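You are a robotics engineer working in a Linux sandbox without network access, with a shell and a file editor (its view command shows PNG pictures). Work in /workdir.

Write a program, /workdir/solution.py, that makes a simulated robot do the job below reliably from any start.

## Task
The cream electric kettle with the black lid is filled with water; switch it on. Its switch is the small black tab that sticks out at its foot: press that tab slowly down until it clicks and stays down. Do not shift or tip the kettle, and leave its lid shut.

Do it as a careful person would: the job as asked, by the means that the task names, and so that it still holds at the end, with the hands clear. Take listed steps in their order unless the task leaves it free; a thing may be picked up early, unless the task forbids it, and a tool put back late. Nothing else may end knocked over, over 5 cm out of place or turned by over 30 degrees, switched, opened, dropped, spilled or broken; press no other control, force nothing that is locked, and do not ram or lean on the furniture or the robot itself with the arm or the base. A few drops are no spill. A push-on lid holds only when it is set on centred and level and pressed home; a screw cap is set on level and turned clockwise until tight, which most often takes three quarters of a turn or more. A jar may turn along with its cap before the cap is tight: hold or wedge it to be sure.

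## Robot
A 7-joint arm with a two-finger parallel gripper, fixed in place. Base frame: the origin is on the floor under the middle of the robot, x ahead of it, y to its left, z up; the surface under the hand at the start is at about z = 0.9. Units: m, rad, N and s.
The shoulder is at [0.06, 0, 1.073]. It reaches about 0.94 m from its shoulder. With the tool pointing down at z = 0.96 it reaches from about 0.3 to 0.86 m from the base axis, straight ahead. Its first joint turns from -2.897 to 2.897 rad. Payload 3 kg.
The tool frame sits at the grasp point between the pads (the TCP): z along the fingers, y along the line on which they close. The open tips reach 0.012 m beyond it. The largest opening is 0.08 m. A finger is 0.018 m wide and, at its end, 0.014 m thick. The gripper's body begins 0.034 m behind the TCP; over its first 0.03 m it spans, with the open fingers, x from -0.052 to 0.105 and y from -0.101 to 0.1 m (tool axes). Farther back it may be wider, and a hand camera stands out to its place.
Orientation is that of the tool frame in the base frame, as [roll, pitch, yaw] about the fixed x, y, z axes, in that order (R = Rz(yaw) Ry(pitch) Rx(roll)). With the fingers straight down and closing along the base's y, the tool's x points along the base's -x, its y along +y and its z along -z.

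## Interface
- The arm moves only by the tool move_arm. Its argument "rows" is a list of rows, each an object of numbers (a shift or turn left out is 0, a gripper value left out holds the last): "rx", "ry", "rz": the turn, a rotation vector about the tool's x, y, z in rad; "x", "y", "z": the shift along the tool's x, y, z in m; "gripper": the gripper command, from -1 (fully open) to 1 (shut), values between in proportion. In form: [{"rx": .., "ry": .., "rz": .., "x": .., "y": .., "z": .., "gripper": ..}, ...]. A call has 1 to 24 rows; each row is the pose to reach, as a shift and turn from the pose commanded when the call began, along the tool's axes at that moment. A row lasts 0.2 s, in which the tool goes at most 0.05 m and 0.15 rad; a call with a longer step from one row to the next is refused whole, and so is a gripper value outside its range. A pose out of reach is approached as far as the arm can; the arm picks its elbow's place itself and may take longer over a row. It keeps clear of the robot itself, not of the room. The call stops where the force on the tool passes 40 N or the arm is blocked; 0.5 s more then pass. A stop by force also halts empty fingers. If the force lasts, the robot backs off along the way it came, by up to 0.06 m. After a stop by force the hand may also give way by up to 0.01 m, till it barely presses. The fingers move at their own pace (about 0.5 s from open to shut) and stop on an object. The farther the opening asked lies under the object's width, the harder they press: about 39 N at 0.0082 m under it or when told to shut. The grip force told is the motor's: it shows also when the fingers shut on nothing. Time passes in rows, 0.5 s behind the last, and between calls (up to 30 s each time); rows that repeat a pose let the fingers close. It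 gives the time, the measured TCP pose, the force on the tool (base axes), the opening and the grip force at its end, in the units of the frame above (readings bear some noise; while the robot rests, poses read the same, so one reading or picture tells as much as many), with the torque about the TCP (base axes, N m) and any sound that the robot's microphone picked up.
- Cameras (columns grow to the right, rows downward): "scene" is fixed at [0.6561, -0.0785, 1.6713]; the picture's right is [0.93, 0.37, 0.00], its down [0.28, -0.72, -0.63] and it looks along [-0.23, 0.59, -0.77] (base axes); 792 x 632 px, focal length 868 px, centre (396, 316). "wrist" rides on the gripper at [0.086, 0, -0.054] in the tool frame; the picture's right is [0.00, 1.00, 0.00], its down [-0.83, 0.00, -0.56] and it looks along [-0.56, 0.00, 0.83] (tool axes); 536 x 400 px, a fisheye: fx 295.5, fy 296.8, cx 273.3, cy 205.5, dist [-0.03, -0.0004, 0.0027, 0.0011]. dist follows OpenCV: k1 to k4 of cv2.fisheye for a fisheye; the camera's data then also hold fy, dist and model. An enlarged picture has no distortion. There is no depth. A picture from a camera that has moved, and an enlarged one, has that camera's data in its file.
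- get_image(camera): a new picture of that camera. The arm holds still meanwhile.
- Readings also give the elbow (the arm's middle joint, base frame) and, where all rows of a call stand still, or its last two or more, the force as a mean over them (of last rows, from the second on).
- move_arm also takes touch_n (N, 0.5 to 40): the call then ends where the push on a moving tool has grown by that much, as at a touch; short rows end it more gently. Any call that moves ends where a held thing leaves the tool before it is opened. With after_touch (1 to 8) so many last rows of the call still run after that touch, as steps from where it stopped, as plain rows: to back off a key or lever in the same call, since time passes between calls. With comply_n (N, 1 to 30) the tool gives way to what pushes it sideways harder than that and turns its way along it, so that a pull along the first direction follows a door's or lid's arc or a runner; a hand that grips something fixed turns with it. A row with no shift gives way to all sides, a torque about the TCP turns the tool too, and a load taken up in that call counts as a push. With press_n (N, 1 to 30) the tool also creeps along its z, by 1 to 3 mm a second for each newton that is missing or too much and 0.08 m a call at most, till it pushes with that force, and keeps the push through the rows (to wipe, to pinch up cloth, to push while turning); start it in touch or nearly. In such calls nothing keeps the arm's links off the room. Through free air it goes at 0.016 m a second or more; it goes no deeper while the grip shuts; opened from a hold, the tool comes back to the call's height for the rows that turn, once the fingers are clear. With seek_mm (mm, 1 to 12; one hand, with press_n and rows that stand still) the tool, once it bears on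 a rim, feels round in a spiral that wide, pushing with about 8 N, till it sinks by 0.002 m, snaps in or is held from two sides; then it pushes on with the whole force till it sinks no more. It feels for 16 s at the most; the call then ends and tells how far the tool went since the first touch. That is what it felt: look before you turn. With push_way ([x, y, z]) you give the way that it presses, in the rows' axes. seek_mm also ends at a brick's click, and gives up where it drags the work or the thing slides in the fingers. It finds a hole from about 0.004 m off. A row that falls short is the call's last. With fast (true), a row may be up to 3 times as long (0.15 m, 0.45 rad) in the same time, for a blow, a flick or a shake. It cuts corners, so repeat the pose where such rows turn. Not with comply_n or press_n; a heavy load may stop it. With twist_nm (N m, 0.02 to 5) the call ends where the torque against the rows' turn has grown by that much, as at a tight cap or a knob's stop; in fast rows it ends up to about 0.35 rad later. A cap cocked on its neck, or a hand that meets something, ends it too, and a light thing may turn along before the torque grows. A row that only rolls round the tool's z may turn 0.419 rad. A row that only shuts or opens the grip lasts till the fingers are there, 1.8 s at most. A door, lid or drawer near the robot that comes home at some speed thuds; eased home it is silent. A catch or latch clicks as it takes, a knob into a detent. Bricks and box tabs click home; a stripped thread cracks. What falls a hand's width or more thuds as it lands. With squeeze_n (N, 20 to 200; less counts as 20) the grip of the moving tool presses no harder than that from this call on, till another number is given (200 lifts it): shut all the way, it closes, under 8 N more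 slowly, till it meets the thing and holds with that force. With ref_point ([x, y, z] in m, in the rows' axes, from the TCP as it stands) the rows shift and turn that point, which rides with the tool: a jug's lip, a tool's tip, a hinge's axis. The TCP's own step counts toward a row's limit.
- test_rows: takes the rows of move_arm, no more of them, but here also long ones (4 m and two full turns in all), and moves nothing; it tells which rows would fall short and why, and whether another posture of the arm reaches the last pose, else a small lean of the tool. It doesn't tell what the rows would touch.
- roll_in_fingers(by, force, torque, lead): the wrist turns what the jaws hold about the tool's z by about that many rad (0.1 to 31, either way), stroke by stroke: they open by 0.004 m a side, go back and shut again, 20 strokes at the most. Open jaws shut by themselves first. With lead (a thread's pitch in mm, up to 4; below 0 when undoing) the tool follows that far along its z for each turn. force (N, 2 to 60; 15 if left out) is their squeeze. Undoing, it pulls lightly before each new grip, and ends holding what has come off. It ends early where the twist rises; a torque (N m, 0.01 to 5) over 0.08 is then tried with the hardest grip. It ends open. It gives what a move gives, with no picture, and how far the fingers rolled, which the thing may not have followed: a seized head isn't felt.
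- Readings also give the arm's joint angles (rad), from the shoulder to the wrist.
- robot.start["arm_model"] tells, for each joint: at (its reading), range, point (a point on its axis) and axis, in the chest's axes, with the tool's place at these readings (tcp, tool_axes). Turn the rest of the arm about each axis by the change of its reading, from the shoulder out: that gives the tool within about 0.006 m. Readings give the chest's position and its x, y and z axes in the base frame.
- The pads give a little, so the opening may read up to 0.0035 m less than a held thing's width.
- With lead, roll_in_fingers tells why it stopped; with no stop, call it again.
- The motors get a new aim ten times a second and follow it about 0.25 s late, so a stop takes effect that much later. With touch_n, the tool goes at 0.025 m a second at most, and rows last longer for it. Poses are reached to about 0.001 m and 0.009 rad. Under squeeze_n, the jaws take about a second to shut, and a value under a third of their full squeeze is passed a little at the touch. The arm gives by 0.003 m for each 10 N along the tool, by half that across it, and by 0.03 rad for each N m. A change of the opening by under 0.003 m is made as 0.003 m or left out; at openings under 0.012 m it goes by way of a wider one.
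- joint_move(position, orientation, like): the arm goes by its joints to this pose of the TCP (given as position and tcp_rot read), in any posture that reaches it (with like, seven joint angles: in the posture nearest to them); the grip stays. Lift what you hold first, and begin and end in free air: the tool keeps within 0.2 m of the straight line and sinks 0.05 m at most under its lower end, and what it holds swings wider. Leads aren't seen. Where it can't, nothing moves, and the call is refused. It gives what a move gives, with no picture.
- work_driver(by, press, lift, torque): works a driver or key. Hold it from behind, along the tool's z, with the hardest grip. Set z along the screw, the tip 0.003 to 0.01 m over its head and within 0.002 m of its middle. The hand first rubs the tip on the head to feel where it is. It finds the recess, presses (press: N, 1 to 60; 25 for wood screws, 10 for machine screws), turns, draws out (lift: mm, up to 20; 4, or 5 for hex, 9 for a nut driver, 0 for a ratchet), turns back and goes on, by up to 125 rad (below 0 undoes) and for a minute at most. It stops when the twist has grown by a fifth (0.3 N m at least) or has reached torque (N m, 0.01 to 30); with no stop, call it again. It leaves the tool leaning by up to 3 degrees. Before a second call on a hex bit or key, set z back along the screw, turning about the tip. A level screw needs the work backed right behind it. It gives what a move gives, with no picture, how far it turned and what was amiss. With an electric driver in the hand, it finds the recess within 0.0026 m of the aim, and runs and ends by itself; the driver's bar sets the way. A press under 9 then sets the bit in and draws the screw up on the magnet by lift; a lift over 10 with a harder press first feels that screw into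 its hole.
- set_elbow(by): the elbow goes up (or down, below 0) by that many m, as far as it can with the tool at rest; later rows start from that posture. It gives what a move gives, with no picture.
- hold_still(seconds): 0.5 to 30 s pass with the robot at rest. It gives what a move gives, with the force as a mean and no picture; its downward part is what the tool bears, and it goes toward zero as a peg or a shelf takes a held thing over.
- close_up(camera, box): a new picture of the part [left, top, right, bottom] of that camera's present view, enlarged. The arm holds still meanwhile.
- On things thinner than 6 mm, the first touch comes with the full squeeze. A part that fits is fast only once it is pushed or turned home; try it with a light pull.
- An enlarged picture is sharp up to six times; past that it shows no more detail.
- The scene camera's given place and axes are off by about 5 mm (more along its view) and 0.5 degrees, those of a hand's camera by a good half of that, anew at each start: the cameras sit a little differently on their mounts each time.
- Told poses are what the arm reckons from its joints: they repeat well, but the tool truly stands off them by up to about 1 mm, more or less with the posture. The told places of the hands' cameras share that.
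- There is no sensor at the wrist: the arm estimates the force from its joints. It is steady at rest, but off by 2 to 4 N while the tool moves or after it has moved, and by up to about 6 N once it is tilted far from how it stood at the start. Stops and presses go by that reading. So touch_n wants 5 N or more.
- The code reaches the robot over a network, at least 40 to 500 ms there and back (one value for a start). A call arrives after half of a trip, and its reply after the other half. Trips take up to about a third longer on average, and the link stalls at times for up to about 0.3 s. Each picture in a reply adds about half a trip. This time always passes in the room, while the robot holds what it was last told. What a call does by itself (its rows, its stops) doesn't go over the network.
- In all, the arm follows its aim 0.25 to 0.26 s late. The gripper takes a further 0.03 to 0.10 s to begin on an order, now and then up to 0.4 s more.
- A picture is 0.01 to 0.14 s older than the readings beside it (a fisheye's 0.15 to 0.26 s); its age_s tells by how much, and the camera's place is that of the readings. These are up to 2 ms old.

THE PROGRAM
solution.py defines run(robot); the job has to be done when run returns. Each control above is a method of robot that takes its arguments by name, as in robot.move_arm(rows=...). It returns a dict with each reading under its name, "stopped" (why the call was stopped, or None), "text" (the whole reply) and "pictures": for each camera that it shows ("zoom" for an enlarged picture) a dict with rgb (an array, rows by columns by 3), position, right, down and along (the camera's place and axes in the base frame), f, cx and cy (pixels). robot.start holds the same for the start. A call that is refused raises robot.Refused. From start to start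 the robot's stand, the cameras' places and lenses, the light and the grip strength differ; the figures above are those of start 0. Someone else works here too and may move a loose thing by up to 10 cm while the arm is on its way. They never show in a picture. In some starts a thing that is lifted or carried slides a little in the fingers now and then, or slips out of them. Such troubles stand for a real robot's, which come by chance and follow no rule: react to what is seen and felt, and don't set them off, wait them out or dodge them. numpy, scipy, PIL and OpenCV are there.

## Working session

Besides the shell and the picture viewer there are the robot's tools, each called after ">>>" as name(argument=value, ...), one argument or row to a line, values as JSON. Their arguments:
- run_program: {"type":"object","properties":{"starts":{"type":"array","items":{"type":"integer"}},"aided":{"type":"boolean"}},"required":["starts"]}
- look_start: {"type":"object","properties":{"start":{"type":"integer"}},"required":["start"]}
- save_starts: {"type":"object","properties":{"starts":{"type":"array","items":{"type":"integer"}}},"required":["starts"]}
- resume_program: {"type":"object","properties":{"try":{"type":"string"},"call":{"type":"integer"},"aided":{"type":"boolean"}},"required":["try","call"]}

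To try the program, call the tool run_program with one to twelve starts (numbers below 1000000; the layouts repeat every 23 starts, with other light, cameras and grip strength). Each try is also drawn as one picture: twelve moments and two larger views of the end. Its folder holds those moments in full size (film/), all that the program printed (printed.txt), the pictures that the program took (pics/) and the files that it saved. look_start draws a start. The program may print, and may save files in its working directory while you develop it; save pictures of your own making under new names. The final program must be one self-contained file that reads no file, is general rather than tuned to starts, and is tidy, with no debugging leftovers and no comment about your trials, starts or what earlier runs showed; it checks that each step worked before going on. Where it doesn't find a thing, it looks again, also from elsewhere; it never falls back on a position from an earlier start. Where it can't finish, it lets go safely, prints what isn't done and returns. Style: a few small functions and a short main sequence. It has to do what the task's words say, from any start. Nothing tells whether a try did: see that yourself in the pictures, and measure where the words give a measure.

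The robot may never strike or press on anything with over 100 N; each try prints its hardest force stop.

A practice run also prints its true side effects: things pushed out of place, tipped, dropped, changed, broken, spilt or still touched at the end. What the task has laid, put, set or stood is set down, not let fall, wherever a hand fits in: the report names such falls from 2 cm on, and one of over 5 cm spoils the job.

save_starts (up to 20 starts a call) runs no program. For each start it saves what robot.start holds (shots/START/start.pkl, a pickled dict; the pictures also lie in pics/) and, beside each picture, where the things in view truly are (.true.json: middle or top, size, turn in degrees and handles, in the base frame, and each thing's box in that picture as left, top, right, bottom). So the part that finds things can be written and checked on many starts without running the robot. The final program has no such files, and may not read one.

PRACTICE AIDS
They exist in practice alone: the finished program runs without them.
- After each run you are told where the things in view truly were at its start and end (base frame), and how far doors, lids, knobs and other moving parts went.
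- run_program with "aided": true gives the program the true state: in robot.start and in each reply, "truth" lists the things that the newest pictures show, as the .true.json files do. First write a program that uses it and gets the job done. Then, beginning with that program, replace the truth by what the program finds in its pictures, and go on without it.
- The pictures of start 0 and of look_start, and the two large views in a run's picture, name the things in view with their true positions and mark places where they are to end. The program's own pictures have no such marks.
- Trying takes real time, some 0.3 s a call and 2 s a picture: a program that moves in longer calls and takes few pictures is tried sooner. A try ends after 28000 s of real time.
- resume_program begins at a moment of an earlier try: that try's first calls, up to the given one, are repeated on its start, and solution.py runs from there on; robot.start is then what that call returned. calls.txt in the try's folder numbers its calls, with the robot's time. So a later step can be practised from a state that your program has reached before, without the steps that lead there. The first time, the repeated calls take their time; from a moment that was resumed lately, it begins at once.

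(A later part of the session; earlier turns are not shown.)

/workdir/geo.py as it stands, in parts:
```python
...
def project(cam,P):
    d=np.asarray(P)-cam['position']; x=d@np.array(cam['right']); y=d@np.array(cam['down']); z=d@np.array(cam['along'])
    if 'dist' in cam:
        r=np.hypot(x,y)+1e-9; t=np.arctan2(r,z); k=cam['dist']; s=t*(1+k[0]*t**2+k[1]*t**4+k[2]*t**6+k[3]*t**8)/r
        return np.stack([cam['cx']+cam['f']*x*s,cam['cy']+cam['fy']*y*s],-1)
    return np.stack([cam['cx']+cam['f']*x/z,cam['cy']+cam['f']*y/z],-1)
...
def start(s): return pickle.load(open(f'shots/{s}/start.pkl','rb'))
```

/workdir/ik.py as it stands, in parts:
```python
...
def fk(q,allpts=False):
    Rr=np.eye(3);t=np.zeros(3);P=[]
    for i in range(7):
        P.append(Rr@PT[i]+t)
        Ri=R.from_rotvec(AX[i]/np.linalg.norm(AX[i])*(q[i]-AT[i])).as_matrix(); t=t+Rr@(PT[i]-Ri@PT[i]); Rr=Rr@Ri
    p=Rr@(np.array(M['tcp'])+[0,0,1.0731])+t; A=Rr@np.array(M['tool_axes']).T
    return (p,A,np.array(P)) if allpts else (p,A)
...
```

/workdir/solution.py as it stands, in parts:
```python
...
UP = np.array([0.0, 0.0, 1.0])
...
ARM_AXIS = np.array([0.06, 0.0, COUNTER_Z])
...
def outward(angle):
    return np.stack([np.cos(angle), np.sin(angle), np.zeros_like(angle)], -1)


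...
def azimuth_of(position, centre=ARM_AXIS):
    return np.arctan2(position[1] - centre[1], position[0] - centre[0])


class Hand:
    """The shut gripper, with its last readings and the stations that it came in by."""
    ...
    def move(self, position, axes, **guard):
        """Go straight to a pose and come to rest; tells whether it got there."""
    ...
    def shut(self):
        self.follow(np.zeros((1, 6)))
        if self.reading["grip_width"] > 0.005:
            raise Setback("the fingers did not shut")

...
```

View /workdir/pics/pole.png

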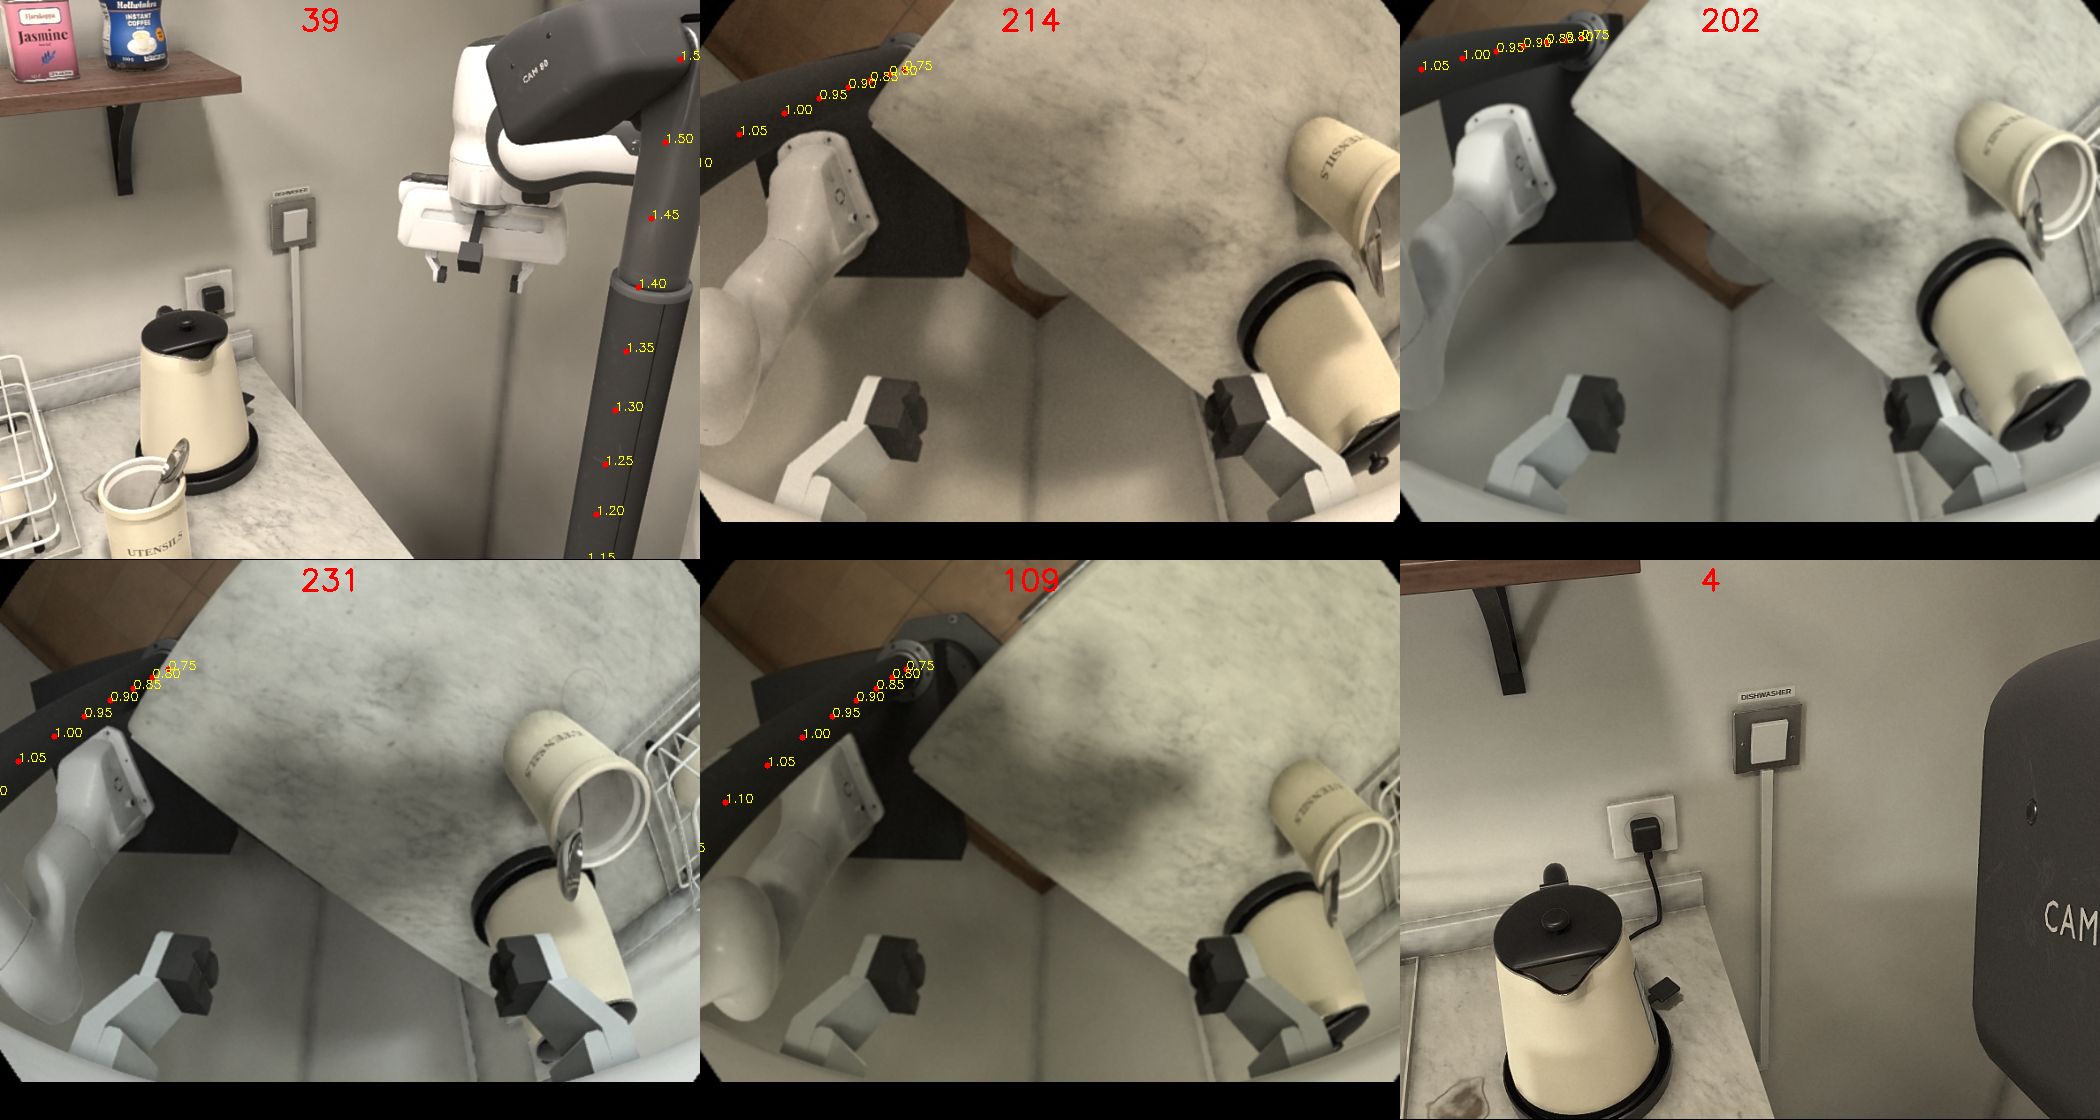

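```bash
cd /workdir && python - <<'E'
from geo import *
from scipy.optimize import least_squares
obs=[(start(39)['pictures']['scene'],np.array([531,75])*792/700),(start(4)['pictures']['scene'],np.array([672,357])*792/700)]
r=least_squares(lambda P:np.concatenate([project(c,P)-u for c,u in obs]),[-0.1,0.25,1.5]);print(r.x,r.fun)
E
cp main_v5.py solution.py && cat >> solution.py <<'E'


def run(robot):
    hand = Hand(robot); hand.shut()
    az = azimuth_of(hand.position); p0 = hand.position; rot = hand.reading["tcp_rot"]
    def jm(name, p, like):
        try:
            t = hand.reading["clock"]
            hand.reading = robot.joint_move(position=list(map(float, p)), orientation=rot, like=like); print("OK", name, round(hand.reading["clock"] - t, 1), hand.reading["joint angles"], hand.reading["elbow"]); return True
        except robot.Refused as e:
            print("REFUSED", name, str(e)[:40]); return False
    goal = lambda: jm("goal", [0.22, 0.36, 1.185], [1.1, 0, 0, 2, 0, 1.2, 1.1])
    for dz in (0.04, 0.08, 0.12):
        print(dz, hand.move(p0 - dz * UP, hand.axes), hand.reading["joint angles"], hand.reading["elbow"])
        if goal(): return
    hand.move(p0, hand.axes)
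    for r in (0.48, 0.52, 0.56):
        if jm(f"out {r}", ARM_AXIS + r * outward(az) + 0.3 * UP, [float(az), 0, 0, 2, 0, 1.2, float(az)]) and goal(): return
E
```

```text
[-0.14371331  0.26711532  1.53237165] [-9.29856918  0.09745253  2.16729166  0.42027004]
```

>>> run_program(
  starts=[109,214],
  aided=true,
)

```text
start 109: the program ran to its end; ended at 9 s after 11 calls; force stops 0; side effects: none; picture: runs/023_start109/film.png
truly, at the start (base frame, m): kettle switch middle [0.256, 0.685, 0.938], turned to -0.0 degrees (shut 0.0, open 14.0); spoon middle [-0.054, 0.662, 0.992], turned -45.0 degrees; utensil crock middle [-0.06, 0.668, 0.965], turned -45.0 degrees
truly, at the end (base frame, m): kettle switch middle [0.256, 0.685, 0.938], turned to -0.0 degrees (shut 0.0, open 14.0); spoon middle [-0.054, 0.662, 0.992], turned -45.0 degrees; utensil crock middle [-0.06, 0.668, 0.965], turned -45.0 degrees
truly, parts that move: kettle switch turns from 0 (shut) to 14 (open) degrees: -0 at the start, -0 to -0 on the way, -0 at the end
0.04 True [0.934, -0.712, 0.908, 2.227, 0.548, 1.428, 1.614] [-0.092, -0.0961, 1.346]
REFUSED goal it found no way there; nothing moved
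0.08 True [0.908, -0.73, 0.974, 2.307, 0.6, 1.346, 1.585] [-0.102, -0.097, 1.34]
REFUSED goal it found no way there; nothing moved
0.12 True [0.855, -0.768, 1.063, 2.377, 0.686, 1.283, 1.538] [-0.12, -0.096, 1.3281]
REFUSED goal it found no way there; nothing moved
REFUSED out 0.48 it found no way there; nothing moved
REFUSED out 0.52 it found no way there; nothing moved
REFUSED out 0.56 it found no way there; nothing moved

start 214: the program ran to its end; ended at 7 s after 11 calls; force stops 0; side effects: none; picture: runs/023_start214/film.png
truly, at the start (base frame, m): kettle switch middle [0.22, 0.65, 0.938], turned to -0.0 degrees (shut 0.0, open 14.0); spoon middle [-0.09, 0.627, 0.992], turned -45.0 degrees; utensil crock middle [-0.096, 0.633, 0.965], turned -45.0 degrees; kettle lid middle [0.115, 0.682, 1.115], turned to -0.0 degrees (shut 0.0, open 82.0); kettle middle [0.135, 0.701, 1.014], turned 45.0 degrees
truly, at the end (base frame, m): kettle switch middle [0.22, 0.65, 0.938], turned to -0.0 degrees (shut 0.0, open 14.0); spoon middle [-0.09, 0.627, 0.992], turned -45.0 degrees; utensil crock middle [-0.096, 0.633, 0.965], turned -45.0 degrees; kettle lid middle [0.115, 0.682, 1.115], turned to -0.0 degrees (shut 0.0, open 82.0); kettle middle [0.135, 0.701, 1.014], turned 45.0 degrees
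truly, parts that move: kettle switch turns from 0 (shut) to 14 (open) degrees: -0 at the start, -0 to -0 on the way, -0 at the end; kettle lid turns from 0 (shut) to 82 (open) degrees: -0 at the start, -0 to -0 on the way, -0 at the end
0.04 True [0.778, -0.932, 0.899, 2.358, 0.682, 1.501, 1.363] [-0.1441, -0.111, 1.3027]
REFUSED goal it found no way there; nothing moved
0.08 True [0.785, -0.93, 0.962, 2.436, 0.73, 1.414, 1.353] [-0.147, -0.111, 1.3001]
REFUSED goal it found no way there; nothing moved
0.12 True [0.784, -0.915, 1.037, 2.505, 0.784, 1.319, 1.34] [-0.149, -0.1089, 1.299]
REFUSED goal it found no way there; nothing moved
REFUSED out 0.48 it found no way there; nothing moved
REFUSED out 0.52 it found no way there; nothing moved
REFUSED out 0.56 it found no way there; nothing moved
```

```bash
cd /workdir && cp main_v5.py solution.py && cat solution.py && ls
```

```text
"""Switch the electric kettle on: find it, come in low from the side, press its tab, check its lamp."""
import itertools

import numpy as np
from scipy.ndimage import map_coordinates, maximum_filter
from scipy.spatial.transform import Rotation

UP = np.array([0.0, 0.0, 1.0])
COUNTER_Z = 0.9
ARM_AXIS = np.array([0.06, 0.0, COUNTER_Z])
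ELBOW_UP = [0.0, 0.0, 2.0, 0.0, 1.2]           # joints 2 to 6

# A kettle pose is (x, y, z, yaw). Its frame: origin on the counter under its axis, x toward the handle.
YAW = np.array([0.0, 0.0, 0.0, 1.0])
FOOT_Z, RIM_Z = 0.0315, 0.212
GAUGE_ANGLE, TAB_ANGLE = np.radians([-100, -60])
LAMP_RADIUS, LAMP_Z = 0.108, 0.033
SEARCH_SPREAD, TRACK_SPREAD = 0.95, 0.15       # the arm's reach; how far the kettle may have been moved
GLIMPSED, FOUND, TRACKED = 12, 15, 9           # the support that a fit needs to count as such

# Places of the TCP in the kettle's frame, from far to near, each with the error that is put up with
# there. They come down beside the kettle, clear of whatever hangs over it; the last is over the tab.
STATIONS = [((-0.150, -0.300, 0.280), 0.050),
            ((0.030, -0.240, 0.180), 0.030),
            ((0.056, -0.135, 0.120), 0.010),
            ((0.056, -0.097, 0.070), 0.006)]
LEAN = np.radians(30)                          # keeps the gripper's body off the kettle
PRESS_STEP, PRESS_DEPTH = 0.0015, 0.033
PRESS_FORCES = (6, 7, 8, 10)                   # one per attempt, too little to tip the kettle


class Setback(Exception):
    """A step did not work."""


# ---- The kettle's shape, as edges: a point on the border of a black part, and the way into the black.

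def outward(angle):
    return np.stack([np.cos(angle), np.sin(angle), np.zeros_like(angle)], -1)


def body_radius(z):
    return np.interp(z, [FOOT_Z, RIM_Z], [0.078, 0.062])


def round_edges():
    """The body's foot, the base and the lid, which look alike at any yaw."""
    for out in outward(np.radians(np.arange(0, 360, 10.0))):
        yield body_radius(FOOT_Z) * out + FOOT_Z * UP, -UP
        yield 0.091 * out, 0.7 * (UP - out)
        yield 0.060 * out + RIM_Z * UP, -out


def gauge_edges():
    """The water gauge: a dark panel with a paler strip down its left half."""
    for z, (along, way) in itertools.product(np.linspace(0.056, 0.156, 10), ((-0.012, 1), (0.001, 1), (0.012, -1))):
        out = outward(GAUGE_ANGLE + along / body_radius(z))
        yield body_radius(z) * out + z * UP, way * np.cross(UP, out)
    for along, (z, way) in itertools.product(np.linspace(-0.009, 0.009, 4), ((0.05, UP), (0.159, -UP))):
        yield body_radius(z) * outward(GAUGE_ANGLE + along / body_radius(z)) + z * UP, way


def handle_and_spout_edges():
    middle = np.array([(0.075, 0.193), (0.090, 0.194), (0.106, 0.192), (0.120, 0.180), (0.125, 0.160), (0.126, 0.140),
                       (0.127, 0.120), (0.128, 0.100), (0.128, 0.080), (0.118, 0.063), (0.103, 0.057), (0.090, 0.054)])
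    for (x, z), (dx, dz) in zip(middle, np.gradient(middle, axis=0)):
        across = np.array([-dz, 0, dx]) / np.hypot(dx, dz), np.array([0, 1.0, 0])
        for way, side in itertools.product(across, (-1, 1)):
            yield [x, 0, z] - 0.011 * side * way, side * way
    for t, side in itertools.product(np.linspace(0, 1, 4), (-1, 1)):
        yield [-0.058 - 0.018 * t, side * (0.024 - 0.020 * t), RIM_Z], [0.75, -side * 0.66, 0]


def tab_edges():
    """The tab's stem, where it stands out against the cream body."""
    out, across = outward(TAB_ANGLE), outward(TAB_ANGLE + np.pi / 2)
    for t in np.linspace(-1, 1, 4):
        yield 0.078 * out + 0.004 * t * across + 0.039 * UP, -UP
        for side in (-1, 1):
            yield (0.081 + 0.002 * t) * out - 0.0055 * side * across + 0.038 * UP, side * across


ROUND_EDGES = np.array(list(round_edges()))
YAW_EDGES = np.array([*gauge_edges(), *handle_and_spout_edges(), *tab_edges()])
EDGES = np.concatenate([ROUND_EDGES, YAW_EDGES])


# ---- Seeing

def turned(points, yaw):
    x, y, z = np.moveaxis(np.asarray(points), -1, 0)
    c, s = np.cos(yaw), np.sin(yaw)
    return np.stack(np.broadcast_arrays(c * x - s * y, s * x + c * y, z), -1)


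def placed(points, kettle):
    """Kettle-frame points in the base frame."""
    return kettle[..., :3] + turned(points, kettle[..., 3])


def sample(picture, image, points):
    """The image's values where the picture's camera sees these base-frame points; nan out of view."""
    x, y, z = ((points - picture["position"]) @ picture[axis] for axis in ("right", "down", "along"))
    scale = 1 / np.maximum(z, 1e-6)
    if "dist" in picture:
        r = np.hypot(x, y) + 1e-9
        t = np.arctan2(r, z)
        scale = t * np.polyval([*picture["dist"][::-1], 1], t * t) / r
    column = picture["cx"] + picture["f"] * x * scale
    row = picture["cy"] + picture.get("fy", picture["f"]) * y * scale
    return np.where(z > 0.02, map_coordinates(image, [row, column], order=1, cval=np.nan), np.nan)


def hidden(points, eye):
    """Which of these kettle-frame points the kettle's body hides from the eye."""
    ray = (eye - points) / np.linalg.norm(eye - points, axis=-1, keepdims=True)
    x, y, z = np.moveaxis([points + step * ray for step in (0.015, 0.04, 0.08, 0.13)], -1, 0)
    return ((z < RIM_Z) & (np.hypot(x, y) < body_radius(z))).any(axis=0)


def evidence(picture, poses, edges, gap):
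    """How well each pose fits: edges in view count for it where their black side is darker, else against."""
    grey = np.log(picture["rgb"][..., :2].mean(-1, dtype=np.float32) + 12)
    poses = poses[:, None]
    dark, light = (sample(picture, grey, placed(edges[:, 0] + g * edges[:, 1], poses)) for g in (gap, -gap))
    unseen = hidden(edges[:, 0], turned(picture["position"] - poses[..., :3], -poses[..., 3]))
    return np.nansum(np.where(unseen, 0, np.tanh(1.5 * (light - dark)) - 0.2), axis=1)


def refine(picture, pose, gaps):
    """Climb from a pose to the best fit nearby, comparing across ever narrower gaps."""
    steps = np.array(list(itertools.product((0, -1, 1), repeat=4))) * [1, 1, 1, 12] / 3
    for gap in gaps:
        for _ in range(20):
            best = np.argmax(evidence(picture, pose + gap * steps, EDGES, gap))
            if best == 0:
                break
            pose = pose + gap * steps[best]
    return pose


def rough_poses(picture, around, spread):
    """The likeliest spots on the counter within spread of a place, each with its likeliest yaw."""
    offsets = np.arange(-spread, spread, 0.01)
    grid = np.array([(around[0] + dx, around[1] + dy, COUNTER_Z, 0) for dx in offsets for dy in offsets])
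    score = np.concatenate([evidence(picture, part, ROUND_EDGES[::2], 0.008) for part in np.array_split(grid, 8)])
    peaks = maximum_filter(score.reshape(len(offsets), -1), 3).ravel() == score
    for spot in grid[np.argsort(-score * peaks)[:6]]:
        poses = spot + np.outer(np.radians(np.arange(0, 360, 3)), YAW)
        yield refine(picture, poses[np.argmax(evidence(picture, poses, EDGES, 0.008))], (0.008,))


def support(picture, pose, edges):
    """The evidence for one pose, from sharp edges only."""
    return np.mean([evidence(picture, pose[None], edges, gap) for gap in (0.004, 0.002)])


def best_fit(picture, seeds):
    fits = [refine(picture, seed, (0.004, 0.002)) for seed in seeds]
    return max(fits, key=lambda fit: support(picture, fit, EDGES))


def locate(picture, guess, spread):
    """The kettle pose within spread of a guess that fits the picture best."""
    pose = best_fit(picture, [guess, *rough_poses(picture, guess, spread)])
    pose = best_fit(picture, pose + np.outer(np.radians([-10, -5, 0, 5, 10]), YAW))
    return refine(picture, pose, (0.001,))


def shoot(robot, camera):
    return robot.get_image(camera=camera)["pictures"][camera]


def lamp_is_lit(picture, kettle):
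    """While the tab is latched down, the blue-white lamp on it outshines the cream body above."""
    offsets = np.arange(-0.009, 0.0091, 0.001)
    tab = LAMP_RADIUS * outward(TAB_ANGLE) + [(dx, dy, LAMP_Z) for dx in offsets for dy in offsets]
    body = body_radius(0.08) * outward(TAB_ANGLE + np.radians([-20, -10, 0])) + 0.08 * UP
    tab, body = (sample(picture, picture["rgb"][..., 2].astype(float), placed(part, kettle)) for part in (tab, body))
    return np.percentile(tab, 96) > min(1.3 * np.median(body), 220)


# ---- Moving

def leaning(azimuth, lean):
    """Tool axes with the fingers down and the wrist leaning toward azimuth; the camera looks back from there."""
    return Rotation.from_euler("xyz", [np.pi, lean, azimuth])


def azimuth_of(position, centre=ARM_AXIS):
    return np.arctan2(position[1] - centre[1], position[0] - centre[0])


class Hand:
    """The shut gripper, with its last readings and the stations that it came in by."""

    def __init__(self, robot):
        self.robot, self.reading, self.trail = robot, robot.start, []

    @property
    def position(self):
        return np.array(self.reading["position"])

    @property
    def axes(self):
        return Rotation.from_euler("xyz", self.reading["tcp_rot"])

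    def is_at(self, position, axes):
        return np.linalg.norm(position - self.position) < 0.006 and (self.axes.inv() * axes).magnitude() < 0.05

    def follow(self, steps, **guard):
        """Run steps (shift and turn) as rows; tells whether nothing stopped them."""
        rows = [dict(zip(("x", "y", "z", "rx", "ry", "rz"), map(float, step)), gripper=1.0) for step in steps]
        self.reading = self.robot.move_arm(rows=rows, **guard)
        return not self.reading["stopped"]

    def move(self, position, axes, **guard):
        """Go straight to a pose and come to rest; tells whether it got there."""
        for _ in range(3):
            shift = self.axes.inv().apply(position - self.position)
            turn = (self.axes.inv() * axes).as_rotvec()
            count = int(max(np.linalg.norm(shift) / 0.03, np.linalg.norm(turn) / 0.12)) + 1
            shares = np.minimum(np.arange(1, count + 2) / count, 1)[:24]
            if not self.follow(np.outer(shares, [*shift, *turn]), **guard):
                return False
            if self.is_at(position, axes):
                return True
        return False

    def move_joints(self, position, axes):
        """Go by the joints to a posture with the elbow up, or else straight; tells whether it got there."""
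        azimuth, angles = azimuth_of(position), axes.as_euler("xyz")
        roll = (azimuth - angles[2] + np.pi / 4) % (2 * np.pi) - 1.25 * np.pi     # within the last joint's range
        try:
            self.reading = self.robot.joint_move(position=position.tolist(), orientation=angles.tolist(),
                                                 like=[float(azimuth), *ELBOW_UP, float(roll)])
        except self.robot.Refused:
            return self.move(position, axes)
        return not self.reading["stopped"] and self.is_at(position, axes)

    def swing(self, position, axes):
        """Cross free air and turn only on arrival: a hand that turns on its way sweeps more room."""
        return all(self.is_at(position, goal) or self.move_joints(position, goal) for goal in (self.axes, axes))

    def shut(self):
        self.follow(np.zeros((1, 6)))
        if self.reading["grip_width"] > 0.005:
            raise Setback("the fingers did not shut")

    def withdraw(self, station):
        """Go back out the way it came, as far as the station of that number."""
        while len(self.trail) > station:
            self.move(*self.trail.pop())


# ---- The job

def find_kettle(hand):
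    """Look from where the hand is; until the kettle's yaw is clear, look again at its likeliest place."""
    spot, best = ARM_AXIS + 0.7 * outward(azimuth_of(hand.position)), GLIMPSED
    for aside in (None, -0.3, 0.3, -0.7, 0.7):
        if aside is not None:
            lookout = ARM_AXIS + 0.38 * outward(azimuth_of(spot) + aside) + 0.3 * UP
            if not hand.swing(lookout, leaning(azimuth_of(lookout, spot), LEAN)):
                continue
        for camera in ("scene", "wrist"):
            picture = shoot(hand.robot, camera)
            kettle = locate(picture, np.append(ARM_AXIS, 0), SEARCH_SPREAD)
            if support(picture, kettle, YAW_EDGES) > FOUND:
                return kettle
            if support(picture, kettle, EDGES) > best:
                spot, best = kettle[:3], support(picture, kettle, EDGES)
    raise Setback("the kettle was not found")


def approach(hand, kettle, station, tolerance):
    """Go to a station and look again there; follow the kettle if it is not where it was thought to be."""
    near = np.hypot(*station[:2]) < 0.2
    for _ in range(4):
        goal = placed(station, kettle), leaning(kettle[3] - np.pi / 2, LEAN)
        if not (hand.move(*goal, touch_n=10) if near else hand.swing(*goal)):
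            raise Setback("the hand did not get to the kettle")
        picture = shoot(hand.robot, "wrist")
        kettle = locate(picture, kettle, TRACK_SPREAD)
        if support(picture, kettle, YAW_EDGES) < TRACKED:
            raise Setback("the kettle was lost from view")
        error = np.linalg.norm(placed(station, kettle) - goal[0])
        if error < tolerance:
            hand.trail.append(goal)
            return kettle
        if near and error > 0.03:
            raise Setback("the kettle is too far off to follow at close range")
    raise Setback("the kettle's place did not settle")


def press_tab(hand, force):
    """Creep straight down until the tab clicks, or bears that force."""
    rest = hand.reading["ft_force"][2]
    step = [*hand.axes.inv().apply(-PRESS_STEP * UP), 0, 0, 0]
    for _ in range(round(PRESS_DEPTH / PRESS_STEP)):
        free = hand.follow([step], touch_n=force)
        if "click" in str(hand.reading.get("heard")) or not free or hand.reading["ft_force"][2] - rest > force:
            return


def check_switched_on(robot, kettle):
    """With the hand away, the tab has to stay down, which its lamp shows."""
    robot.hold_still(seconds=1)
    picture = shoot(robot, "wrist")
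    if not lamp_is_lit(picture, refine(picture, kettle, (0.004, 0.002))):
        raise Setback("the tab's lamp is not lit")


def run(robot):
    hand = Hand(robot)
    for force in PRESS_FORCES:
        try:
            hand.shut()
            kettle = find_kettle(hand)
            for station, tolerance in STATIONS:
                kettle = approach(hand, kettle, station, tolerance)
            press_tab(hand, force)
            hand.withdraw(1)
            check_switched_on(robot, kettle)
            print("The kettle is on: its tab stays down and its lamp is lit.")
            return
        except (Setback, robot.Refused) as setback:
            print(f"Setback: {setback}.")
            hand.withdraw(0)
    print("Not done: the kettle could not be seen to be switched on.")
cal.py
collect.py
geo.py
ik.py
ik2.py
ik3.py
ik4.py
main_v1.py
main_v2.py
main_v3.py
main_v4.py
main_v5.py
mont.py
ov.py
pics
pole.py
pole2.py
runs
shots
solution.py
start0
t1.py
t2.py
t3.py
t4.py
t5.py
t6.py
t7.py
t8.py
t9.py
tab.py
vision.py
```

```bash
cd /workdir && cat ik.py && ls tries 2>/dev/null | tail -20; ls -d */ | head -50
```

```text
from geo import *
import solution as S
from scipy.spatial.transform import Rotation as R
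from scipy.optimize import least_squares
np.set_printoptions(precision=2,suppress=True,linewidth=200)
M=start(11)['arm_model'];AT=np.array(M['at']);AX=np.array(M['axis']);PT=np.array(M['point'])+[0,0,1.0731];RG=np.array(M['range'])
def fk(q,allpts=False):
    Rr=np.eye(3);t=np.zeros(3);P=[]
    for i in range(7):
        P.append(Rr@PT[i]+t)
        Ri=R.from_rotvec(AX[i]/np.linalg.norm(AX[i])*(q[i]-AT[i])).as_matrix(); t=t+Rr@(PT[i]-Ri@PT[i]); Rr=Rr@Ri
    p=Rr@(np.array(M['tcp'])+[0,0,1.0731])+t; A=Rr@np.array(M['tool_axes']).T
    return (p,A,np.array(P)) if allpts else (p,A)
def ik(p,A,like,w=np.ones(7)):
    def f(q):
        pp,AA=fk(q); return np.r_[(pp-p)*300,R.from_matrix(A.T@AA).as_rotvec()*100,(q-like)*w]
    return least_squares(f,like,bounds=(RG[:,0],RG[:,1])).x
K={'A':np.array([0.560,0.450,0.9,0]),'B':np.array([0.113,0.679,0.9,np.pi/4]),'C':np.array([0.148,0.714,0.9,np.pi/4])}
if __name__=='__main__':
  for n,k in K.items():
    for st,_ in S.STATIONS:
        p=S.placed(st,k);A=S.leaning(k[3]-np.pi/2,S.LEAN).as_matrix();az=S.bearing(p)[0]
        q=ik(p,A,np.array([az,0,0,2,0,1.4,-1.2]),np.array([0,0,3,0,0,0,0.]))
        q1=ik(p,A,np.array([az,-0.4,0,2.2,0,1.4,0]))
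        print(n,st,'az %.2f r %.2f'%S.bearing(p),q,q1)
pics/
runs/
shots/
start0/
```

```bash
cd /workdir && cat geo.py && cat > t10.py <<'EOF'
from ik import *
for n,q in {109:[0.925,-0.702,0.867,2.133,0.517,1.518,1.627],214:[0.763,-0.918,0.85,2.265,0.641,1.585,1.377]}.items():
    p,A,P=fk(np.array(q),True)
    print(n,p); print(np.round(P,3)); print(A)
print(RG)
import glob
for s in list(range(0,40))+[109]+list(range(200,300)):
    st=start(s)
    p=np.array(st['position']); az=np.degrees(np.arctan2(p[1],p[0]-0.06)); r=np.hypot(p[1],p[0]-0.06)
    if az>85 or az<-30: print(s,np.round(p,3),'az %.0f r %.2f'%(az,r),np.round(st['tcp_rot'],2),np.round(st.get('joint angles',st.get('joints')),2) if (st.get('joint angles',st.get('joints')) is not None) else list(st.keys()), np.round(st['elbow'],2))
EOF
python t10.py
```

```text
import numpy as np, pickle, json, cv2
from PIL import Image
def project(cam,P):
    d=np.asarray(P)-cam['position']; x=d@np.array(cam['right']); y=d@np.array(cam['down']); z=d@np.array(cam['along'])
    if 'dist' in cam:
        r=np.hypot(x,y)+1e-9; t=np.arctan2(r,z); k=cam['dist']; s=t*(1+k[0]*t**2+k[1]*t**4+k[2]*t**6+k[3]*t**8)/r
        return np.stack([cam['cx']+cam['f']*x*s,cam['cy']+cam['fy']*y*s],-1)
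    return np.stack([cam['cx']+cam['f']*x/z,cam['cy']+cam['f']*y/z],-1)
def load(p):
    c=json.load(open(p+'.json')); c={k:(np.array(v) if isinstance(v,list) else v) for k,v in c.items()}; c['rgb']=np.array(Image.open(p+'.png').convert('RGB')); return c
def ortho(cam,o,u,v,ru,rv,res=0.0003,grid=0.01):
    a=np.arange(ru[0],ru[1],res); b=np.arange(rv[1],rv[0],-res)
    P=np.array(o)+a[None,:,None]*np.array(u)+b[:,None,None]*np.array(v)
    uv=project(cam,P).astype(np.float32)
    im=cv2.remap(cam['rgb'],uv[...,0],uv[...,1],cv2.INTER_CUBIC)
    im=(255*(im/255.)**0.6).astype(np.uint8)
    ov=im.copy()
    for g in np.arange(np.ceil(ru[0]/grid),ru[1]/grid):
        x=int(round((g*grid-ru[0])/res)); cv2.line(ov,(x,0),(x,im.shape[0]),(255,0,0),1); cv2.putText(im,'%d'%round(g*grid*1000),(x+1,10),0,0.33,(255,255,0))
    for g in np.arange(np.ceil(rv[0]/grid),rv[1]/grid):
        y=int(round((rv[1]-g*grid)/res)); cv2.line(ov,(0,y),(im.shape[1],y),(255,0,0),1); cv2.putText(im,'%d'%round(g*grid*1000),(1,y-1),0,0.33,(255,255,0))
    return cv2.addWeighted(im,0.75,ov,0.25,0)
def truth(s):
    for c in ('scene','wrist'):
        for t in json.load(open(f'shots/{s}/pics/000_{c}.true.json'))['things']:
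            if t['name']=='kettle switch': return truth_from(t)
def truth_from(t):
    a=np.round(np.degrees(np.arctan2(t['axis'][1],t['axis'][0]))/15)*15-90; a=np.radians(a); r=np.array([np.cos(a),np.sin(a)])
    c=((np.array(t['centre'][:2])-0.112*r)+(np.array(t['handles'][0][:2])-0.1165*r)+(np.array(t['pivot'][:2])-0.0725*r))/3
    return np.array([c[0],c[1],0.9,a+np.radians(60)])
def Rz(a): return np.array([[np.cos(a),-np.sin(a),0],[np.sin(a),np.cos(a),0],[0,0,1]])
def start(s): return pickle.load(open(f'shots/{s}/start.pkl','rb'))
109 [-0.16  0.38  1.19]
[[ 0.06  0.    1.07]
 [ 0.06  0.    1.07]
 [-0.06 -0.16  1.31]
 [-0.09 -0.09  1.35]
 [-0.15  0.29  1.4 ]
 [-0.15  0.29  1.4 ]
 [-0.16  0.38  1.29]]
[[-1. -0. -0.]
 [-0.  1. -0.]
 [ 0. -0. -1.]]
214 [-0.1   0.37  1.17]
[[ 0.06  0.    1.07]
 [ 0.06  0.    1.07]
 [-0.12 -0.17  1.26]
 [-0.14 -0.11  1.31]
 [-0.12  0.28  1.38]
 [-0.12  0.28  1.38]
 [-0.1   0.37  1.27]]
[[-1. -0. -0.]
 [-0.  1.  0.]
 [ 0.  0. -1.]]
[[-2.86  2.86]
 [-1.73  1.73]
 [-2.86  2.86]
 [ 0.1   3.04]
 [-2.86  2.86]
 [-0.58  3.12]
 [-3.65  2.08]]
1 [-0.03  0.4   1.21] az 102 r 0.41 [-3.14  0.    3.14] [ 1.25 -0.52  0.42  2.19  0.21  1.44  1.59] [-0.   -0.08  1.39]
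2 [-0.03  0.44  1.22] az 102 r 0.45 [-3.14  0.   -3.14] [ 1.27 -0.39  0.41  2.05  0.16  1.45  1.64] [ 0.01 -0.04  1.39]
5 [0.03 0.47 1.27] az 94 r 0.47 [ 3.14  0.   -3.14] [ 0.76 -0.37  0.7   1.85  0.23  1.58  1.43] [-0.02  0.    1.39]
7 [0.06 0.43 1.29] az 90 r 0.43 [ 3.14  0.   -3.14] [ 1.12 -0.39  0.35  1.89  0.13  1.62  1.45] [ 0.01 -0.03  1.4 ]
8 [0.08 0.4  1.19] az 87 r 0.40 [-3.14  0.   -3.14] [ 1.18 -0.54  0.26  2.26  0.14  1.4   1.38] [ 0.   -0.08  1.38]
9 [-0.    0.48  1.26] az 97 r 0.49 [ 3.14  0.   -3.14] [ 0.75 -0.32  0.78  1.8   0.22  1.57  1.51] [-0.01  0.01  1.39]
15 [-0.15  0.46  1.27] az 114 r 0.51 [-3.14  0.   -3.14] [ 1.86 -0.15  0.12  1.73  0.02  1.56  1.98] [0.04 0.03 1.4 ]
19 [-0.15  0.43  1.25] az 116 r 0.48 [-3.14 -0.   -3.14] [ 1.97 -0.26  0.05  1.9   0.01  1.5   2.01] [ 0.06 -0.    1.4 ]
20 [0.09 0.49 1.21] az 87 r 0.49 [3.14 0.   3.14] [ 1.2  -0.24  0.27  1.98  0.06  1.4   1.46] [0.04 0.01 1.4 ]
22 [0.08 0.5  1.21] az 88 r 0.50 [ 3.14  0.   -3.14] [ 1.11 -0.22  0.38  1.94  0.08  1.4   1.46] [0.04 0.02 1.4 ]
24 [0.08 0.38 1.2 ] az 86 r 0.38 [-3.14  0.   -3.14] [ 1.17 -0.59  0.26  2.3   0.15  1.42  1.36] [-0.   -0.09  1.38]
28 [-0.11  0.47  1.2 ] az 110 r 0.50 [ 3.14 -0.    3.14] [ 1.27 -0.23  0.58  1.94  0.13  1.4   1.82] [0.02 0.01 1.4 ]
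31 [0.   0.48 1.26] az 97 r 0.49 [ 3.14  0.   -3.14] [ 0.75 -0.32  0.78  1.83  0.22  1.55  1.5 ] [-0.01  0.01  1.39]
33 [0.04 0.38 1.27] az 94 r 0.38 [ 3.14  0.   -3.14] [ 1.1  -0.59  0.37  2.09  0.21  1.61  1.42] [-0.02 -0.09  1.38]
37 [0.02 0.46 1.2 ] az 95 r 0.46 [ 3.14  0.   -3.14] [ 0.72 -0.48  0.76  2.07  0.32  1.44  1.37] [-0.05 -0.02  1.38]
109 [-0.16  0.38  1.19] az 120 r 0.44 [-3.14  0.   -3.14] [ 0.92 -0.7   0.87  2.13  0.52  1.52  1.63] [-0.09 -0.09  1.35]
202 [-0.05  0.41  1.21] az 105 r 0.43 [-3.14  0.   -3.14] [ 1.31 -0.46  0.42  2.14  0.19  1.43  1.66] [ 0.01 -0.06  1.39]
205 [-0.07  0.45  1.23] az 107 r 0.47 [ 3.14  0.   -3.14] [ 1.34 -0.32  0.44  1.97  0.13  1.47  1.74] [ 0.02 -0.02  1.4 ]
206 [-0.01  0.47  1.21] az 99 r 0.47 [ 3.14 -0.    3.14] [ 0.75 -0.44  0.8   2.02  0.32  1.44  1.46] [-0.04 -0.01  1.38]
209 [0.03 0.53 1.21] az 93 r 0.53 [ 3.14  0.   -3.14] [ 1.22 -0.1   0.38  1.81  0.04  1.42  1.59] [0.05 0.05 1.4 ]
214 [-0.1   0.37  1.17] az 113 r 0.40 [ 3.14  0.   -3.14] [ 0.76 -0.92  0.85  2.26  0.64  1.58  1.38] [-0.14 -0.11  1.31]
215 [-0.11  0.55  1.29] az 108 r 0.57 [3.14 0.   3.14] [ 2.08  0.1  -0.22  1.39  0.02  1.66  1.87] [0.02 0.1  1.38]
219 [0.08 0.4  1.28] az 87 r 0.40 [3.14 0.   3.14] [ 1.2  -0.48  0.24  2.    0.11  1.61  1.41] [ 0.01 -0.06  1.39]
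220 [0.04 0.43 1.29] az 93 r 0.43 [-3.14  0.   -3.14] [ 1.15 -0.41  0.35  1.9   0.14  1.64  1.48] [ 0.01 -0.04  1.39]
221 [-0.03  0.5   1.2 ] az 100 r 0.51 [ 3.14  0.   -3.14] [ 0.77 -0.27  0.86  1.93  0.21  1.4   1.57] [-0.01  0.02  1.39]
222 [-0.02  0.47  1.24] az 100 r 0.48 [-3.14 -0.   -3.14] [ 0.77 -0.38  0.79  1.9   0.27  1.52  1.51] [-0.03 -0.    1.39]
223 [0.   0.42 1.2 ] az 98 r 0.42 [-3.14  0.    3.14] [ 1.21 -0.48  0.4   2.18  0.18  1.4   1.54] [ 0.   -0.06  1.39]
226 [0.08 0.39 1.21] az 87 r 0.39 [-3.14  0.    3.14] [ 1.18 -0.55  0.26  2.24  0.14  1.44  1.38] [ 0.   -0.08  1.38]
227 [-0.09  0.53  1.2 ] az 106 r 0.55 [-3.14 -0.   -3.14] [ 0.35 -0.27  1.34  1.77  0.27  1.44  1.64] [-0.03  0.05  1.38]
229 [0.02 0.38 1.19] az 96 r 0.39 [-3.14  0.   -3.14] [ 1.11 -0.62  0.42  2.29  0.24  1.43  1.43] [-0.02 -0.09  1.37]
231 [-0.15  0.44  1.2 ] az 115 r 0.49 [-3.14  0.   -3.14] [ 1.94 -0.24  0.07  2.01  0.02  1.37  2.  ] [0.05 0.   1.4 ]
235 [-0.05  0.48  1.25] az 103 r 0.49 [-3.14  0.   -3.14] [ 0.8  -0.35  0.83  1.84  0.25  1.54  1.59] [-0.02  0.    1.39]
238 [0.08 0.43 1.24] az 87 r 0.43 [3.14 0.   3.14] [ 1.12 -0.42  0.32  2.05  0.13  1.49  1.4 ] [ 0.01 -0.04  1.39]
241 [-0.17  0.46  1.27] az 116 r 0.52 [ 3.14  0.   -3.14] [ 1.98 -0.12  0.04  1.7   0.    1.56  2.02] [0.04 0.04 1.4 ]
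243 [-0.1   0.55  1.3 ] az 107 r 0.57 [-3.14  0.   -3.14] [ 1.9   0.11 -0.04  1.34  0.    1.7   1.86] [0.03 0.11 1.38]
247 [-0.15  0.46  1.21] az 115 r 0.51 [-3.14  0.   -3.14] [ 1.62 -0.18  0.34  1.9   0.06  1.41  1.95] [0.03 0.02 1.4 ]
250 [-0.02  0.49  1.28] az 99 r 0.49 [ 3.14  0.   -3.14] [ 0.51 -0.39  0.96  1.72  0.32  1.65  1.46] [-0.04  0.02  1.38]
251 [-0.11  0.5   1.23] az 109 r 0.53 [ 3.14  0.   -3.14] [ 0.8  -0.21  0.99  1.79  0.17  1.47  1.76] [-0.    0.03  1.39]
252 [0.08 0.5  1.25] az 88 r 0.50 [ 3.14  0.   -3.14] [ 1.12 -0.19  0.37  1.82  0.07  1.5   1.48] [0.04 0.03 1.4 ]
257 [-0.02  0.48  1.21] az 100 r 0.49 [-3.14  0.   -3.14] [ 0.86 -0.32  0.76  1.96  0.22  1.42  1.56] [-0.01  0.    1.39]
261 [-0.07  0.43  1.25] az 106 r 0.45 [-3.14  0.   -3.14] [ 1.33 -0.38  0.42  1.96  0.15  1.54  1.72] [ 0.02 -0.04  1.39]
262 [0.06 0.37 1.2 ] az 90 r 0.37 [-3.14  0.   -3.14] [ 1.23 -0.61  0.25  2.31  0.14  1.44  1.42] [ 0.   -0.1   1.38]
264 [-0.13  0.47  1.23] az 112 r 0.50 [3.14 0.   3.14] [ 1.21 -0.23  0.65  1.86  0.14  1.46  1.84] [0.01 0.01 1.4 ]
265 [0.07 0.39 1.21] az 88 r 0.39 [-3.14  0.   -3.14] [ 1.2  -0.55  0.26  2.23  0.13  1.45  1.4 ] [ 0.01 -0.08  1.38]
269 [-0.01  0.46  1.3 ] az 99 r 0.46 [ 3.14  0.   -3.14] [ 1.71 -0.27  0.01  1.78  0.    1.62  1.72] [ 0.06 -0.    1.4 ]
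272 [-0.14  0.54  1.29] az 110 r 0.58 [ 3.14  0.   -3.14] [ 1.98  0.1  -0.08  1.38  0.01  1.66  1.91] [0.02 0.11 1.38]
274 [-0.09  0.55  1.29] az 105 r 0.57 [-3.14  0.    3.14] [ 2.04  0.09 -0.22  1.38  0.02  1.67  1.82] [0.03 0.11 1.38]
281 [0.04 0.39 1.26] az 93 r 0.39 [ 3.14  0.   -3.14] [ 1.11 -0.56  0.37  2.08  0.19  1.59  1.43] [-0.01 -0.08  1.38]
284 [-0.06  0.54  1.3 ] az 103 r 0.55 [ 3.14  0.   -3.14] [1.79 0.03 0.   1.45 0.   1.67 1.79] [0.04 0.09 1.39]
287 [-0.08  0.56  1.29] az 104 r 0.57 [-3.14  0.   -3.14] [ 1.87  0.08 -0.06  1.4   0.    1.66  1.81] [0.03 0.1  1.38]
291 [-0.02  0.45  1.26] az 101 r 0.46 [-3.14  0.   -3.14] [ 0.82 -0.43  0.73  1.88  0.28  1.58  1.5 ] [-0.03 -0.02  1.39]
295 [0.03 0.37 1.2 ] az 94 r 0.37 [ 3.14  0.   -3.14] [ 1.17 -0.64  0.36  2.3   0.21  1.45  1.43] [-0.02 -0.1   1.37]
296 [0.05 0.4  1.2 ] az 91 r 0.40 [-3.14  0.   -3.14] [ 1.13 -0.55  0.36  2.24  0.19  1.43  1.41] [-0.01 -0.08  1.38]
```

```bash
cd /workdir && ls runs | tail -12; ls shots/214 shots/214/pics
```

```text
020_start272
020_start278
020_start287
020_start289
020_start296
020_start299
021_start109
021_start214
022_start109
022_start214
023_start109
023_start214
shots/214:
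pics
start.pkl

shots/214/pics:
000_scene.json
000_scene.png
000_scene.true.json
000_wrist.json
000_wrist.png
000_wrist.true.json
```

```bash
cd /workdir && ls runs/021_start109 runs/021_start109/film; cat runs/021_start109/printed.txt | cut -c1-600 | head -60
```

```text
runs/021_start109:
calls.txt
film
film.png
pics
printed.txt
solution.py

runs/021_start109/film:
00_0s.png
01_0s.png
02_0s.png
03_0s.png
04_0s.png
05_0s.png
06_4s.png
07_4s.png
08_4s.png
09_4s.png
10_4s.png
11_4s.png
[0.925, -0.702, 0.867, 2.133, 0.517, 1.518, 1.627] [-0.1562  0.3796  1.1929]
out :: every row is in reach
cw :: every row is in reach
up :: would fall short: row 4 (row 4: the arm would meet the robot's body; short by 0.01 m and 0.0 rad; no clear posture reaches the last pose from here; it does with the tool turned by [0.0, -0.262, 0.0] rad about the base axes)
down :: every row is in reach
goal :: would fall short: row 1, 2, 3, 4 (row 1: the arm would meet the robot's body; short by 0.011 m and 0.0 rad; another posture of the arm reaches the last pose)
REFUSED None it found no way there; nothing moved
REFUSED [1.1, 0, 0, 2, 0, 1.2, 1.1] it found no way there; nothing moved
REFUSED [0.925, -0.702, 0.867, 2.133, 0.517, 1.518, 1.627] it found no way there; nothing moved
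```

>>> look_start(
  start=214,
)

```text
clock: 0.0
position: [-0.0983, 0.3661, 1.1726]
tcp_rot: [3.141, 0.0, -3.14]
ft_force: [0.0, 0.0, 0.0]
ft_torque: [0.0, 0.0, 0.0]
grip_width: 0.0801
finger_force: 0.0
joint angles: [0.763, -0.918, 0.85, 2.265, 0.641, 1.585, 1.377]
elbow: [-0.14, -0.1061, 1.3082]
chest position: [0.0001, -0.0, 1.073]
chest axes: [[1.0, 0.0004, 0.0], [-0.0004, 1.0, 0.0], [0.0, 0.0, 1.0]]
pictures: runs/024_start214/pics/000_scene.png, runs/024_start214/pics/000_wrist.png
```

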